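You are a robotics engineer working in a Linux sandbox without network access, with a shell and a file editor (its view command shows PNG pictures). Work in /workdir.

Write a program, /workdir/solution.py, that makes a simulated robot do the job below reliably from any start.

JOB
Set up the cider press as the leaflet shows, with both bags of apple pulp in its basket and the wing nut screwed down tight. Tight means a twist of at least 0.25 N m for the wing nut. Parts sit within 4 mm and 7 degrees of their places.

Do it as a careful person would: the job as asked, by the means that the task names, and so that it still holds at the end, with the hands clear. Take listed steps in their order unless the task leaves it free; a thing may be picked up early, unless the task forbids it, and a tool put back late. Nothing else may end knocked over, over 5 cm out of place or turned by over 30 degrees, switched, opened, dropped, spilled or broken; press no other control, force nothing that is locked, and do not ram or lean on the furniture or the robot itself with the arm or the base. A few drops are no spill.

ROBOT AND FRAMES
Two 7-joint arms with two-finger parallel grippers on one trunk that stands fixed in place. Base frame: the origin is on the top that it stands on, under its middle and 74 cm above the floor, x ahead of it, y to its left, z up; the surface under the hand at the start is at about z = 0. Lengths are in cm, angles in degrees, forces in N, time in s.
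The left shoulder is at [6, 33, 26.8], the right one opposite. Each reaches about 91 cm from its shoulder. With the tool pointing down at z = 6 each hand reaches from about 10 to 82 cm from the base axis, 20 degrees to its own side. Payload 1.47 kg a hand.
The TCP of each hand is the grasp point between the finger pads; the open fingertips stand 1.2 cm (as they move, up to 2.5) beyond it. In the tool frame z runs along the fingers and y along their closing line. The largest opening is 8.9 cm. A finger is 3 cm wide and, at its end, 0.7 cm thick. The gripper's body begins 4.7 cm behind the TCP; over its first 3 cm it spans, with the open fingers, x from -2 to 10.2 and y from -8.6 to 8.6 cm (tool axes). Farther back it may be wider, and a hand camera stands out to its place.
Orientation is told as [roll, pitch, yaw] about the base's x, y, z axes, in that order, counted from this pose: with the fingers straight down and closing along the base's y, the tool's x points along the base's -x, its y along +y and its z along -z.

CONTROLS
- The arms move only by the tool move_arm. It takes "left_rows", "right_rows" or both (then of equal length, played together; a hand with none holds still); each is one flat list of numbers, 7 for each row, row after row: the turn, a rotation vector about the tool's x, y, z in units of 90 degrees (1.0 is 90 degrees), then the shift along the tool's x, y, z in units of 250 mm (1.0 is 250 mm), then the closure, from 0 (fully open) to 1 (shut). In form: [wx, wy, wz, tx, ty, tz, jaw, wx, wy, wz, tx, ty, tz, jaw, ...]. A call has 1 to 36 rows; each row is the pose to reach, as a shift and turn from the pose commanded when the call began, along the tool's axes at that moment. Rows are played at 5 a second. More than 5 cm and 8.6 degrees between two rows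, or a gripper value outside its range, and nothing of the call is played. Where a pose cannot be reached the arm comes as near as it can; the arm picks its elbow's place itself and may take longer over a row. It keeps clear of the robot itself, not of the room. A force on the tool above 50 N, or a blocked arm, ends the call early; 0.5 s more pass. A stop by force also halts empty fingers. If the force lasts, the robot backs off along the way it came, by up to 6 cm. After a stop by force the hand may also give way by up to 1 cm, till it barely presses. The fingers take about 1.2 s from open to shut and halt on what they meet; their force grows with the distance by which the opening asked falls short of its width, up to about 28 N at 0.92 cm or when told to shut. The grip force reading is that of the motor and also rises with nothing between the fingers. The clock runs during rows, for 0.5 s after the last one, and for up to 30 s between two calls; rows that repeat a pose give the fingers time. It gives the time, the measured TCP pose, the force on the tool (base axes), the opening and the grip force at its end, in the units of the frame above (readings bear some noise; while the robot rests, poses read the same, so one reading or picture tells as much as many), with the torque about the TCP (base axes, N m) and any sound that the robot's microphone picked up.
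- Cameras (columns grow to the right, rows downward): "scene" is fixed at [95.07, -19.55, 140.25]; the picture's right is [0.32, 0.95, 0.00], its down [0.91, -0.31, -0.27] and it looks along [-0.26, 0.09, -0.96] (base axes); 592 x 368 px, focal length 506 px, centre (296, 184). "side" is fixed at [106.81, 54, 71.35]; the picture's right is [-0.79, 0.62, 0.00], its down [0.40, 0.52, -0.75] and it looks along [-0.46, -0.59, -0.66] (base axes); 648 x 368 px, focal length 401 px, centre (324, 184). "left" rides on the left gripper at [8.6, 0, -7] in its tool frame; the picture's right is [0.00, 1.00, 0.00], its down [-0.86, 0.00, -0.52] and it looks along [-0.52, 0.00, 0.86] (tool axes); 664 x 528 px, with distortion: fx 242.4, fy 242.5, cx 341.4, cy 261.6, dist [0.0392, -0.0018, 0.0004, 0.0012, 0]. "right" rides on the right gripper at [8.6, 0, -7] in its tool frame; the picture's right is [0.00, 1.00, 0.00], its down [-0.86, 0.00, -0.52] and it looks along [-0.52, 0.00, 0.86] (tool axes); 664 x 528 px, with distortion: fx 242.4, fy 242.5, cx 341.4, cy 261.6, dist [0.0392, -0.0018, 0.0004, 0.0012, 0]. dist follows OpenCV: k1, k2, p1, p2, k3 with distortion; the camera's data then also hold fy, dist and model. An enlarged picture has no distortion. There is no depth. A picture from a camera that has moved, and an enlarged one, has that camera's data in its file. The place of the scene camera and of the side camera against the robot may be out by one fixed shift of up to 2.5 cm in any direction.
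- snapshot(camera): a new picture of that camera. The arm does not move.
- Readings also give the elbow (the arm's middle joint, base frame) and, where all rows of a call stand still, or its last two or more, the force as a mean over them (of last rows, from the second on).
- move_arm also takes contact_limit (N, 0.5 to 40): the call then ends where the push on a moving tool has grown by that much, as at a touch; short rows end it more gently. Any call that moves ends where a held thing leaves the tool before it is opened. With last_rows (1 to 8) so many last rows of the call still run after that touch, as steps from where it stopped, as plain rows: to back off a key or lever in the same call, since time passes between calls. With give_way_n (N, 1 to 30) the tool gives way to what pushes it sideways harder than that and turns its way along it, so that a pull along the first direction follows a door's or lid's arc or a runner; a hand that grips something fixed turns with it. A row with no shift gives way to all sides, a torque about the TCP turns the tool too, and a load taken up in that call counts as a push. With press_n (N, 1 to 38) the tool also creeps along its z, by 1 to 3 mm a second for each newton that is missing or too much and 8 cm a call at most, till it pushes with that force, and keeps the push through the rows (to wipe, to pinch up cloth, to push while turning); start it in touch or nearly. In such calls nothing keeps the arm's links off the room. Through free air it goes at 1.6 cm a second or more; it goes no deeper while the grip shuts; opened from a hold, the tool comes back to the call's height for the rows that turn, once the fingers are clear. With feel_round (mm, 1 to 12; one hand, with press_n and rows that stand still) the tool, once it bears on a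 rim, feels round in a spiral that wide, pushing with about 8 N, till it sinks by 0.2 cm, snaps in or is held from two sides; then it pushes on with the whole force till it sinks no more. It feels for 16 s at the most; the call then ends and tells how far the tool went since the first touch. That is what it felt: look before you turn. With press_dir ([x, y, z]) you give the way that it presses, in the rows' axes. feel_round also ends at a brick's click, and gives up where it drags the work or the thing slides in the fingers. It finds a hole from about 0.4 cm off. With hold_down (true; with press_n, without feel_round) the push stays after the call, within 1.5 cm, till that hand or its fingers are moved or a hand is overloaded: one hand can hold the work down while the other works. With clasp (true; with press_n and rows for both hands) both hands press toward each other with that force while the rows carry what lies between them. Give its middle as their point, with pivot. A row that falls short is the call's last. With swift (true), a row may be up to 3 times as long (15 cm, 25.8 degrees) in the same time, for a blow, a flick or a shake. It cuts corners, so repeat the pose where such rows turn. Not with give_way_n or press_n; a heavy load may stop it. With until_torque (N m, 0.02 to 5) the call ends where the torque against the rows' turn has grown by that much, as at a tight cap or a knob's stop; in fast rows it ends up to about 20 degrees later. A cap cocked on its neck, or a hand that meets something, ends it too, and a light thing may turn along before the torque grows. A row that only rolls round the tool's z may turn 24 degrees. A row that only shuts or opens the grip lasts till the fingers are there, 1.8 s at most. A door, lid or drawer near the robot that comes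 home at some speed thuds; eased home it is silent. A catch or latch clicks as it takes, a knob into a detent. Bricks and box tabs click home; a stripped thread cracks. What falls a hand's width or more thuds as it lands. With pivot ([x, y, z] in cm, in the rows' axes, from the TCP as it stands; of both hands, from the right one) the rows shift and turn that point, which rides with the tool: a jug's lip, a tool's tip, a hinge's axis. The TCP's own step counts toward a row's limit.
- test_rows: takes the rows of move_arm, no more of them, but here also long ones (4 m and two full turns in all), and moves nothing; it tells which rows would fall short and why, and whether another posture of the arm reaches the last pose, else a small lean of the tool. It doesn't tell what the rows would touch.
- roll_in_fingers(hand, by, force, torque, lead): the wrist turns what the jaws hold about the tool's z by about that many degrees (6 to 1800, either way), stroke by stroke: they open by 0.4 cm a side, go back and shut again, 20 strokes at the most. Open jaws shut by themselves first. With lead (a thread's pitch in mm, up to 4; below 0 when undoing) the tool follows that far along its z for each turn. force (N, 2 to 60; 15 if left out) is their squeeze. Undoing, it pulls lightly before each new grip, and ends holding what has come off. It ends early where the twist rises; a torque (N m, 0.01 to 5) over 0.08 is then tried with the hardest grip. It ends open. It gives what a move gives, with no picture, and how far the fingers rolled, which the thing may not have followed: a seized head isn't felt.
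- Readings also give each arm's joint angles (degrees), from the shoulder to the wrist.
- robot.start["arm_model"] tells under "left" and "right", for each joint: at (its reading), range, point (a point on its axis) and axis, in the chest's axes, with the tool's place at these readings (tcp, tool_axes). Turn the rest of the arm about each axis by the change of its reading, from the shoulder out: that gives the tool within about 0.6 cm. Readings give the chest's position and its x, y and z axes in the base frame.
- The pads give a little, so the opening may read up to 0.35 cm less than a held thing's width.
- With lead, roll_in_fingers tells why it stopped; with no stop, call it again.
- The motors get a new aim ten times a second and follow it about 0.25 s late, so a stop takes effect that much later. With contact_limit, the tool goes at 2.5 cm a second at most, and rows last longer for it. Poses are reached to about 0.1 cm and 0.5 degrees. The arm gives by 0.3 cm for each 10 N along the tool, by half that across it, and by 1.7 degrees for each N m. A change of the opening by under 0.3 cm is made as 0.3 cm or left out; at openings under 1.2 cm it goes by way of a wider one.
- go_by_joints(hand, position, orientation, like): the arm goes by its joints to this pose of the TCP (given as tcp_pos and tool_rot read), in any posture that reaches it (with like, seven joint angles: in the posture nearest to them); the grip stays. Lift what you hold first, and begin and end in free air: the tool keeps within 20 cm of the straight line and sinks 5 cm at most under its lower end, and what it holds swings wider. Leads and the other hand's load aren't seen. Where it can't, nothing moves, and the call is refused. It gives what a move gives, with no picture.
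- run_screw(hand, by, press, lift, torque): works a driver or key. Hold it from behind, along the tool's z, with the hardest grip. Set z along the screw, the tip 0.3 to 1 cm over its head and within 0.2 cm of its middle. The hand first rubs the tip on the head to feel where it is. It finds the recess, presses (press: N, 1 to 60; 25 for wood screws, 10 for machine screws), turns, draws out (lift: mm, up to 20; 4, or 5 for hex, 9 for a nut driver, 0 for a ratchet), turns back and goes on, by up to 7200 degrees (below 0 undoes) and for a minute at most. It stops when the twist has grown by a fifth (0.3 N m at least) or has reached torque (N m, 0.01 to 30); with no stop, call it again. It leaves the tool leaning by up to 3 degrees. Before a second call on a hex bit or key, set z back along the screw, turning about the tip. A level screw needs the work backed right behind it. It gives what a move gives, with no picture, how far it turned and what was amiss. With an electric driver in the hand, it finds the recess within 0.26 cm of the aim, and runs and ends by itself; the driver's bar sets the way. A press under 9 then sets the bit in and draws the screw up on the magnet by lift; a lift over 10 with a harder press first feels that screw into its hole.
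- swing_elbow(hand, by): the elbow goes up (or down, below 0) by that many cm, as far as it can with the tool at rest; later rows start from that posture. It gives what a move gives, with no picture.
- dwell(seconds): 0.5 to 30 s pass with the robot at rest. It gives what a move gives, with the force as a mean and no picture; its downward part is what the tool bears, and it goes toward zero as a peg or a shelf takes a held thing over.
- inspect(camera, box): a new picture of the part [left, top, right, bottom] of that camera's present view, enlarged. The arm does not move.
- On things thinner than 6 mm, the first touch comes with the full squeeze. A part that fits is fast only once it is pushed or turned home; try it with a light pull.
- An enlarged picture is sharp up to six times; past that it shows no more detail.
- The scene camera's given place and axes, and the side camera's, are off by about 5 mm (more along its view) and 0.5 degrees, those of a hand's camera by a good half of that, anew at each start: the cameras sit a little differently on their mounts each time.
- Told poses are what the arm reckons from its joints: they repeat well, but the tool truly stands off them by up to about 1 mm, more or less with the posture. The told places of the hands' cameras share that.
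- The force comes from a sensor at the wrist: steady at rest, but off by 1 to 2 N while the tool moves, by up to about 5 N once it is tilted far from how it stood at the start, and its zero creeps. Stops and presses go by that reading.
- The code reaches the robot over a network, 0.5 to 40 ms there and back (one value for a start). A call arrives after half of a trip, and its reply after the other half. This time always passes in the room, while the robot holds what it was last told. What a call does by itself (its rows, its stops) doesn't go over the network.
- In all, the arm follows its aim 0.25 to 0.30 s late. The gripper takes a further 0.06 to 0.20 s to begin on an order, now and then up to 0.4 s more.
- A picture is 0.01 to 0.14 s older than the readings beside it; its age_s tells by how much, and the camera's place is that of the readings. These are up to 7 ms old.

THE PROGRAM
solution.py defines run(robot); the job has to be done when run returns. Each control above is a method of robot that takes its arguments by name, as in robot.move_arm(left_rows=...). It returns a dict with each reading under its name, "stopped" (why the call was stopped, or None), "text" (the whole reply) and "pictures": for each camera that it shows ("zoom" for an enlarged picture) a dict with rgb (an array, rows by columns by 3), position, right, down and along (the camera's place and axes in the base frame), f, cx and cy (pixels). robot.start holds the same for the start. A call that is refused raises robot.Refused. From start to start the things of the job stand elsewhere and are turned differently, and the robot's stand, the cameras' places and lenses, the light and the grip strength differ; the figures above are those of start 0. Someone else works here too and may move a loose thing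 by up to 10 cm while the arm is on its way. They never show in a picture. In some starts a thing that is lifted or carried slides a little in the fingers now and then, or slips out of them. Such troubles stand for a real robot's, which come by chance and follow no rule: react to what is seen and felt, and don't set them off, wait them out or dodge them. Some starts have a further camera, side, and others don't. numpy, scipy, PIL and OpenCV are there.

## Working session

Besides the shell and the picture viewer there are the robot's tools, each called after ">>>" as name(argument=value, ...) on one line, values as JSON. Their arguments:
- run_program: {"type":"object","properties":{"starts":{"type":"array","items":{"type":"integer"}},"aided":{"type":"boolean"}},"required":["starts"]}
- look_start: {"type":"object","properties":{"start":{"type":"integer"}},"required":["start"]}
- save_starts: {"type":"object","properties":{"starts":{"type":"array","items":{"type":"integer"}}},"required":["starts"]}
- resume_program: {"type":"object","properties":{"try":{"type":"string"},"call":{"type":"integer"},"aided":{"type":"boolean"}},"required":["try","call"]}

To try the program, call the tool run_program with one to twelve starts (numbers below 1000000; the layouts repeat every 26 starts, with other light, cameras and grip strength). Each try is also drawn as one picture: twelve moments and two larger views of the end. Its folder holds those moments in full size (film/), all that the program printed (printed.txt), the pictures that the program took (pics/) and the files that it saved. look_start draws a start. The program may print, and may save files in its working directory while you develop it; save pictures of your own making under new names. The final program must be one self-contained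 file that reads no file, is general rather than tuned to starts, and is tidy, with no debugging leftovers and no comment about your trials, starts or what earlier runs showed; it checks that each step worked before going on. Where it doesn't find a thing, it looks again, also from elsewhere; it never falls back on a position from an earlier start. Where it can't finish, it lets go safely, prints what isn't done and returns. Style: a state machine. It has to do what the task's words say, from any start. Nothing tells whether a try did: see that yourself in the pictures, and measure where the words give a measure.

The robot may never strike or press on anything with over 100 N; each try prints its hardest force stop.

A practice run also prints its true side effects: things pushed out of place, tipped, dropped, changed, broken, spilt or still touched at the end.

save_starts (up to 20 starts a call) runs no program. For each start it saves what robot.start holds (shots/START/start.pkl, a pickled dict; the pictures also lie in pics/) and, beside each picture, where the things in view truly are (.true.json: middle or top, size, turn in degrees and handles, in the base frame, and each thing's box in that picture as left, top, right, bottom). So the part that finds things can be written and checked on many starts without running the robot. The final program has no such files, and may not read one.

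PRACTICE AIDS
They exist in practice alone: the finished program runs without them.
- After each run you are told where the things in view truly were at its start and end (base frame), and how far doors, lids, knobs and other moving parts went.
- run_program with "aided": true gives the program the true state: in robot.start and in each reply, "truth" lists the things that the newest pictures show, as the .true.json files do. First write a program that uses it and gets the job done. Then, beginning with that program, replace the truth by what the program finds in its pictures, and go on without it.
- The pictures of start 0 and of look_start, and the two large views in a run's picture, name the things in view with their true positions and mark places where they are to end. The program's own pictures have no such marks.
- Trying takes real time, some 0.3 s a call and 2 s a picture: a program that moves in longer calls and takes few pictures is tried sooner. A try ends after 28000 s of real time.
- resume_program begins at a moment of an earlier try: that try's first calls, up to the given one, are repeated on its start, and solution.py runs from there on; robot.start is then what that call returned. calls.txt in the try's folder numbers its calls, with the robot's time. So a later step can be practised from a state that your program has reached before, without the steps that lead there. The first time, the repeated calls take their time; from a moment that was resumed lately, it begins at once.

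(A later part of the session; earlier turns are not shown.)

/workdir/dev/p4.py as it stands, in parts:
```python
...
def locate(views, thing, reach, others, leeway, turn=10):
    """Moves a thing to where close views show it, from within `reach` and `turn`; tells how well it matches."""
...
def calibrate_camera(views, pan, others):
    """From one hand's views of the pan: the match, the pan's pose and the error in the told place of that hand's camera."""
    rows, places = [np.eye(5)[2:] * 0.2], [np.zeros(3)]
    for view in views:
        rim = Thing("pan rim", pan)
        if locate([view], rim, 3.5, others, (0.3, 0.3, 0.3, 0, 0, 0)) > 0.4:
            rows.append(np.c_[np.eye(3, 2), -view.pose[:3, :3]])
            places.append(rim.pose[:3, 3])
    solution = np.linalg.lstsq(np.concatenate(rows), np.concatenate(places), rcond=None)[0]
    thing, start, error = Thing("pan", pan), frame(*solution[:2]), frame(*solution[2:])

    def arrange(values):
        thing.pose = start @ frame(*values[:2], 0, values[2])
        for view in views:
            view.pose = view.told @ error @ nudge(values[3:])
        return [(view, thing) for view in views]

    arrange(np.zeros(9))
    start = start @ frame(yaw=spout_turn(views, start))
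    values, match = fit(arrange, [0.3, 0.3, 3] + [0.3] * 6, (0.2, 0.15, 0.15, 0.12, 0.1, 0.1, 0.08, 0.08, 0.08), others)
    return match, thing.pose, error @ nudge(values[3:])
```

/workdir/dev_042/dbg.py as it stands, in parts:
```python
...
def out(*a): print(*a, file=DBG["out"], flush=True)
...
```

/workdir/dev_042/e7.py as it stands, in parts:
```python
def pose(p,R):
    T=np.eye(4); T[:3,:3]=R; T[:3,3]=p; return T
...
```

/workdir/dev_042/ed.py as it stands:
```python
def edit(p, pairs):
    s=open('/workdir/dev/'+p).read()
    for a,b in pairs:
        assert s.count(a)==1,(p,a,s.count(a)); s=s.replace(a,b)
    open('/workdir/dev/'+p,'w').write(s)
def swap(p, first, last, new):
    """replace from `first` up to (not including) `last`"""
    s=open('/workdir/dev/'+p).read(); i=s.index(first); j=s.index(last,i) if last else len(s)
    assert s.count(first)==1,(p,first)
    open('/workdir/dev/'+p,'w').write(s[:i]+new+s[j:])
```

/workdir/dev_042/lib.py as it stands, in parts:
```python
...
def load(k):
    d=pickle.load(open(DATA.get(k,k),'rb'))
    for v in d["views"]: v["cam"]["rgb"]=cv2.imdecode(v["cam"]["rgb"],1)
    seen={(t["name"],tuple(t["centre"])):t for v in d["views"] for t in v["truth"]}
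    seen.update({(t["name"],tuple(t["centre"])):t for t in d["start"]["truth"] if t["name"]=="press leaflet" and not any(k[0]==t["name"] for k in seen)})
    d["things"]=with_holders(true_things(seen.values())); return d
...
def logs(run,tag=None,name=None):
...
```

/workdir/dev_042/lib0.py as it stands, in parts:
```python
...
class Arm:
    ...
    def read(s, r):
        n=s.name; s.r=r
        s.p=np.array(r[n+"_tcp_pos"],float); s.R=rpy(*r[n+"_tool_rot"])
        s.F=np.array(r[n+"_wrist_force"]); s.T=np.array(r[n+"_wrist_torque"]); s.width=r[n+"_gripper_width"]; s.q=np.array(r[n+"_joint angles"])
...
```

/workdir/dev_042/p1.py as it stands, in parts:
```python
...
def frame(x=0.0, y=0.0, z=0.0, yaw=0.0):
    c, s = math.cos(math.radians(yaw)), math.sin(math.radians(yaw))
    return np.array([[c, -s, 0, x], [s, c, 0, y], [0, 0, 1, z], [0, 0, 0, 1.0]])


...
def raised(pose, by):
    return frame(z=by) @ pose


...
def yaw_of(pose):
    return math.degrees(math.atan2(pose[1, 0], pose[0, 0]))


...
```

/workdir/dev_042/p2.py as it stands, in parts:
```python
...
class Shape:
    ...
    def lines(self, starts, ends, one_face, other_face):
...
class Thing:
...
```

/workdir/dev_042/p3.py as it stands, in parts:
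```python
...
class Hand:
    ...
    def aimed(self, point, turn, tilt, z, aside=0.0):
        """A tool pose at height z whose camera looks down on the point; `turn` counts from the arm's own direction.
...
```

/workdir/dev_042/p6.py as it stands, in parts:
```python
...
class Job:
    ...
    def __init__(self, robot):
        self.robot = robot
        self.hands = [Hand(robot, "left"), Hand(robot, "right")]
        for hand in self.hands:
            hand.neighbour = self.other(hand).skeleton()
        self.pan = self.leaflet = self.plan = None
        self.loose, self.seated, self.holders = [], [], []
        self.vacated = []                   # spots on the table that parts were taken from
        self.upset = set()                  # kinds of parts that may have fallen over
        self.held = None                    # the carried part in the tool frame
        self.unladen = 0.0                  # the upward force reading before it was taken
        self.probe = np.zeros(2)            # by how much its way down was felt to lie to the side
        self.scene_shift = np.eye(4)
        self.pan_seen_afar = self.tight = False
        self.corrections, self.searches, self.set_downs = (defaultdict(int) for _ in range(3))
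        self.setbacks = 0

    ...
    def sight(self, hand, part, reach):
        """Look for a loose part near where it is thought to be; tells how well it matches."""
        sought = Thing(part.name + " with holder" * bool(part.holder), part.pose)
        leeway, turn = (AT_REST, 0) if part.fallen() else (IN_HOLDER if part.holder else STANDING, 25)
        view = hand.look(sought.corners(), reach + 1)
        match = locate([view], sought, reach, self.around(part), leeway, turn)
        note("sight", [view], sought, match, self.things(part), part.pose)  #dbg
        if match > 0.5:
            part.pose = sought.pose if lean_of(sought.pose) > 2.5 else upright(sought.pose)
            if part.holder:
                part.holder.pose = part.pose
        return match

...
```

View /workdir/v/st1.png

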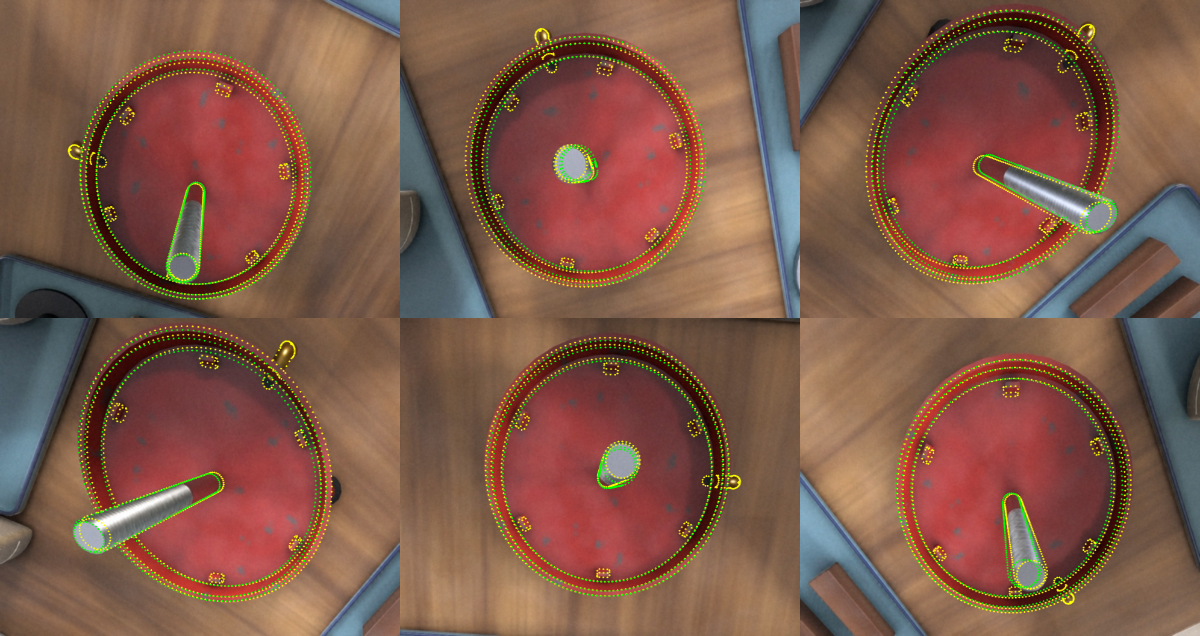

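```bash
cd /workdir && cat > /tmp/e.py <<'EOF'
exec(open('dev/ed.py').read())
edit('p4.py',[("""        rim = Thing("pan rim", pan)
        if locate([view], rim, 3.5, others, (0.3, 0.3, 0.3, 0, 0, 0)) > 0.4:
""","""        rims = [Thing("pan rim", raised(pan, z)) for z in (0, -0.6, 0.6, -1.2, 1.2)]
        match, rim = max(((locate([view], rim, 3.5, others, (0.3, 0.3, 0.3, 0, 0, 0)), rim) for rim in rims), key=lambda found: found[0])
        if match > 0.4:
""")])
edit('p6.py',[("""        for hand in self.hands:
            views = []
            for aim in CALIBRATION_VIEWS:
                goal = hand.aimed(middle, *aim)
""","""        for hand, offset in itertools.product(self.hands, (0, 25, -25)):
            views = []
            for turn, tilt, z, aside in CALIBRATION_VIEWS if hand not in results else ():
                goal = hand.aimed(middle, turn + offset, tilt, z, aside)
"""),("                if match > 0.5:\n                    results[hand]","                if match > (0.5 if self.seated else 0.6):\n                    results[hand]")])
EOF
python /tmp/e.py; cat > /tmp/a.py <<'EOF'
exec(open('/workdir/dev/lib.py').read())
for run in ("042_start13","042_start14","042_start17","041_start134","039_start115"):
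  L=logs(run,("cal","pan")); P=[e for e in L if e["tag"]=="pan"][0]
  for B in [e for e in L if e["tag"]=="cal"][:2]:
    for V in B["views"]: V.pose=V.told
    t0=time.time(); m,pose,err=calibrate_camera(B["views"],frame(*P["after"][:3,3]),[])
    print(run,"%.2f -> %.2f"%(B["match"],m),pose[:2,3],B["after"][:2,3],"%.1f"%yaw_of(pose),err[:3,3],"%.0fs"%(time.time()-t0))
EOF
python /tmp/a.py; cat > dev/sc2.py <<'EOF'
# score the "truly, at the end" lines pasted on stdin
import re,sys,math,numpy as np
SE={"drain plate":(0,0,5.7,0),"basket half":(3.55,0,9.5,1),"lock staple":(0,8,13.4,2),"apple pulp bag":(2.95,0,8.6,1),"half-moon plate":(2.95,0,13.5,1),"press block":(0,2.4,16.2,2),"thrust plate":(0,0,18.5,0),"brass washer":(0,0,19.7,0),"wing nut":(0,0,21.5,0)}
for line in sys.stdin:
    T=[(n.strip(),np.array(eval(p)),float(y)) for n,p,y in re.findall(r"([a-z\- ]+) middle (\[[^\]]*\]), turned (-?[\d.]+)",line)]
    if not T: continue
    _,c,yaw=[t for t in T if t[0]=="press pan"][0]; a=math.radians(yaw-90); R=np.array([[math.cos(a),-math.sin(a)],[math.sin(a),math.cos(a)]]); o=c[:2]-R@[0.51,0]; out=[]
    for n,p,y in T:
        if n in SE:
            x0,y0,z0,k=SE[n]; l=R.T@(p[:2]-o); g=min(np.linalg.norm([l[0]-s*x0,l[1]-s*y0,p[2]-z0]) for s in (1,-1)); t=abs((y-yaw+90)%180-90) if k else 0
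            out.append((g,t,n))
    w=max(out); v=max(out,key=lambda e:e[1]); print(line[:8].strip(),len(out),"worst %.2f %s | %.0f deg %s"%(w[0],w[2],v[1],v[2]),[("%.2f"%g,n) for g,t,n in out if g>0.3])
EOF
python dev/sc2.py <<'EOF'
13      : press pan middle [54.5, 6.3, 11.1], turned 92.0 degrees; drain plate middle [54.1, 6.4, 5.7], turned 147.0 degrees; basket half middle [57.6, 6.4, 9.5], turned -89.0 degrees; lock staple middle [54.2, -1.7, 13.4], turned 91.0 degrees; apple pulp bag middle [50.9, 6.2, 8.6], turned 89.0 degrees; half-moon plate middle [50.9, 6.0, 13.5], turned 93.0 degrees; press block middle [53.9, 8.6, 16.2], turned 91.0 degrees; basket half middle [50.4, 6.2, 9.5], turned 91.0 degrees; lock staple middle [53.8, 14.3, 13.4], turned 91.0 degrees; apple pulp bag middle [56.8, 6.4, 8.6], turned -85.0 degrees; half-moon plate middle [57.0, 6.2, 13.5], turned -88.0 degrees; press block middle [54.1, 3.8, 16.2], turned 92.0 degrees
17      : press pan middle [49.4, 6.7, 11.1], turned 92.0 degrees; basket half middle [45.3, 6.6, 9.5], turned 92.0 degrees; lock staple middle [49.2, -1.3, 13.4], turned 92.0 degrees; apple pulp bag middle [51.7, 6.9, 8.6], turned -85.0 degrees; half-moon plate middle [45.9, 6.4, 13.5], turned 93.0 degrees; press block middle [48.7, 9.0, 16.2], turned 92.0 degrees; basket half middle [52.4, 6.9, 9.5], turned -87.0 degrees; lock staple middle [48.5, 14.6, 13.4], turned 93.0 degrees; apple pulp bag middle [45.8, 6.4, 8.6], turned 91.0 degrees; half-moon plate middle [51.7, 6.7, 13.5], turned -88.0 degrees; press block middle [49.0, 4.3, 16.2], turned 92.0 degrees
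18      : press pan middle [54.3, 7.0, 11.1], turned 86.0 degrees; basket half middle [57.4, 6.6, 9.5], turned -94.0 degrees; lock staple middle [54.5, 14.9, 13.4], turned 84.0 degrees; apple pulp bag middle [50.7, 7.2, 8.6], turned 86.0 degrees; half-moon plate middle [50.9, 7.2, 13.5], turned 86.0 degrees; press block middle [54.0, 9.4, 16.2], turned 86.0 degrees; basket half middle [50.3, 7.1, 9.5], turned 86.0 degrees; lock staple middle [53.2, -1.0, 13.4], turned 86.0 degrees; apple pulp bag middle [56.7, 6.7, 8.6], turned -95.0 degrees; half-moon plate middle [56.5, 6.8, 13.5], turned -93.0 degrees; press block middle [53.7, 4.7, 16.2], turned 86.0 degrees
EOF
```

```text
042_start13 0.82 -> 0.80 [53.71  6.54] [53.71  6.54] 1.5 [-0.02 -0.04  0.33] 3s
042_start13 0.45 -> 0.82 [53.82  6.44] [53.87  6.44] 1.3 [-0.06 -0.22  0.66] 3s
042_start14 0.84 -> 0.81 [50.57  7.28] [50.57  7.28] -178.7 [ 0.12  0.1  -0.05] 3s
042_start14 0.82 -> 0.80 [50.54  7.18] [50.54  7.18] -178.9 [ 0.26 -0.27 -0.17] 3s
042_start17 0.81 -> 0.80 [48.75  6.62] [48.75  6.62] 2.6 [-0.27  0.    0.67] 3s
042_start17 0.83 -> 0.81 [48.76  6.63] [48.77  6.63] 2.3 [-0.19  0.23 -0.26] 3s
041_start134 0.84 -> 0.82 [53.76 16.84] [53.76 16.84] -0.3 [0.08 0.39 0.35] 3s
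041_start134 0.87 -> 0.85 [53.72 17.02] [53.72 17.02] -0.5 [-0.06  0.17  0.37] 1s
039_start115 0.82 -> 0.79 [46.08 -0.66] [46.08 -0.66] 45.0 [-0.15 -0.1   0.  ] 3s
039_start115 0.83 -> 0.81 [45.99 -0.76] [45.99 -0.76] 44.9 [-0.18  0.01  0.21] 3s
13 11 worst 0.23 half-moon plate | 3 deg apple pulp bag []
17 10 worst 0.23 apple pulp bag | 3 deg apple pulp bag []
18 10 worst 0.24 half-moon plate | 2 deg lock staple []
```

```bash
cd /workdir
ls v | grep -i leaf; ls -S runs/*/pics/*.png 2>/dev/null | head -0; python - <<'EOF'
import json
j=json.load(open('/workdir/shots/0/pics/000_scene.true.json')); print(j.keys()); print([t for t in j['things'] if 'block' in t['name'] or 'leaf' in t['name']])
EOF
```

```text
dict_keys(['time_s', 'things'])
[{'name': 'press block', 'centre': [59.7, -26.9, 1.7], 'size': [2.6, 9.2, 2.6], 'yaw': 85.0, 'tilt': 0, 'foot_top_z': [0.4, 3.0], 'box': [226, 194, 243, 229]}, {'name': 'press block', 'centre': [60.1, -20.9, 1.7], 'size': [2.6, 9.2, 2.6], 'yaw': 85.0, 'tilt': 0, 'foot_top_z': [0.4, 3.0], 'box': [247, 189, 264, 223]}, {'name': 'press leaflet', 'centre': [19.5, 3.8, 13.3], 'size': [42.0, 19.3, 26.5], 'yaw': 92.0, 'tilt': 0, 'foot_top_z': [0.0, 26.5], 'box': [205, 0, 366, 109]}]
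```

```bash
cd /workdir && cat build.sh && ls dev && wc -l dev/p*.py
```

```text
#!/bin/bash
# build.sh dev|final [extra files]
cd /workdir/dev
if [ "$1" = final ]; then cat p1.py p2.py p3.py p4.py p5.py p6.py | grep -v '#dbg$' > ../solution.py
else shift; cat p1.py p2.py p3.py p4.py p5.py p6.py truth.py dbg.py "$@" > ../solution.py; fi
python -m py_compile ../solution.py && wc -l ../solution.py
after.sh
cal.pkl
dbg.py
e1.py
e2.py
e3.py
e4.py
e5.py
e6.py
e7.py
ed.py
gripper.pkl
kin.py
lib.py
lib0.py
names.py
p1.py
p2.py
p3.py
p4.py
p5.py
p6.py
resume.py
sc2.py
scenepose.pkl
score.py
sheet.py
t1.py
t10.py
t11.py
t12.py
t13.py
t14.py
t15.py
t16.py
t17.py
t18.py
t19.py
t2.py
t20.py
t21.py
t22.py
t23.py
t24.py
t25.py
t3.py
t30.py
t31.py
t32.py
t33.py
t34.py
t35.py
t36.py
t37.py
t38.py
t4.py
t5.py
t6.py
t7.py
t8.py
t9.py
t_dbg.py
t_fall.py
t_plan.py
t_stave.py
truth.py
views10.pkl
viz.py
x1.py
x2.py
x3.py
x4.py
x5.py
x6.py
x7.py
x8.py
x_bias.py
xa.py
xb.py
xc.py
xs.py
   105 dev/p1.py
   276 dev/p2.py
   384 dev/p3.py
   356 dev/p4.py
   217 dev/p5.py
   624 dev/p6.py
  1962 total
```

```bash
cd /workdir && ls && ls start0/pics && cat dev/p1.py
```

```text
__pycache__
build.sh
dev
dev_029
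dev_030
dev_034
dev_042
dev_pre6
montage.py
pics
runs
shots
solution.py
start0
v
000_left.json
000_left.png
000_right.json
000_right.png
000_scene.json
000_scene.png
000_side.json
000_side.png
"""Set up the cider press as its leaflet shows, then screw the wing nut down.

Lengths are in cm and angles in degrees. A pose is a 4 x 4 matrix in the robot's base frame.
The press frame stands on the table under the spindle, with x toward the spout.
"""
import itertools
import math
from collections import defaultdict
from contextlib import suppress
from dataclasses import dataclass, replace
from functools import cached_property, lru_cache

import cv2
import numpy as np
from scipy.spatial import ConvexHull
from scipy.spatial.transform import Rotation

TRAY_FLOOR = 0.4
SPINDLE_TOP = 22.3
TALLEST_PART = 10.4
FULL_OPENING = 8.88
ANY_TURN = 24
FALLEN = 20     # the lean from which a part counts as fallen over
PLUMB_TILT = -15
TABLE = [(x, y) for x in (22, 46, 70, 94) for y in (-60, -36, -12, 12, 36, 60)]
TOOL_AT_REST = np.diag([-1.0, 1.0, -1.0])


class Trouble(Exception):
    """A step did not go as planned."""


class OutOfReach(Trouble):
    """An arm cannot get to a place; it has not moved."""


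# ---------------------------------------------------------------- poses

def wrap(angle):
    return (angle + 180) % 360 - 180


def frame(x=0.0, y=0.0, z=0.0, yaw=0.0):
    c, s = math.cos(math.radians(yaw)), math.sin(math.radians(yaw))
    return np.array([[c, -s, 0, x], [s, c, 0, y], [0, 0, 1, z], [0, 0, 0, 1.0]])


def nudge(values):
    """The pose of a shift and a turn, given as six numbers."""
    pose = frame(*values[:3])
    pose[:3, :3] = Rotation.from_rotvec(values[3:6], degrees=True).as_matrix()
    return pose


def tool_frame(position, heading, tilt=0.0, bank=0.0):
    """Fingers down, camera toward `heading`; `tilt` lowers the camera, and `bank` one of the fingers."""
    pose = frame(*position)
    pose[:3, :3] = Rotation.from_euler("ZYX", [heading, tilt, 180 + bank], degrees=True).as_matrix()
    return pose


def tool_angles(tool):
    """The heading, tilt and bank of a tool pose."""
    return wrap(Rotation.from_matrix(tool[:3, :3]).as_euler("ZYX", degrees=True) - [0, 0, 180])


def raised(pose, by):
    return frame(z=by) @ pose


def moved(pose, points):
    return points @ np.swapaxes(pose[..., :3, :3], -1, -2) + pose[..., None, :3, 3]


def yaw_of(pose):
    return math.degrees(math.atan2(pose[1, 0], pose[0, 0]))


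def lean_of(pose):
    return math.degrees(math.acos(np.clip(pose[2, 2], -1, 1)))


def upright(pose):
    return frame(*pose[:3, 3], yaw_of(pose))


def apart(a, b):
    """Distance and angle between two poses."""
    turn = Rotation.from_matrix(a[:3, :3].T @ b[:3, :3]).magnitude()
    return np.linalg.norm(a[:3, 3] - b[:3, 3]), math.degrees(turn)


def close_to(a, b, gap, turn):
    return bool(np.all(np.less(apart(a, b), (gap, turn))))


def between(a, b, share):
    pose = np.eye(4)
    turn = Rotation.from_matrix(a[:3, :3].T @ b[:3, :3]).as_rotvec()
    pose[:3, :3] = a[:3, :3] @ Rotation.from_rotvec(turn * share).as_matrix()
    pose[:3, 3] = a[:3, 3] + (b[:3, 3] - a[:3, 3]) * share
    return pose


inverse = np.linalg.inv
```

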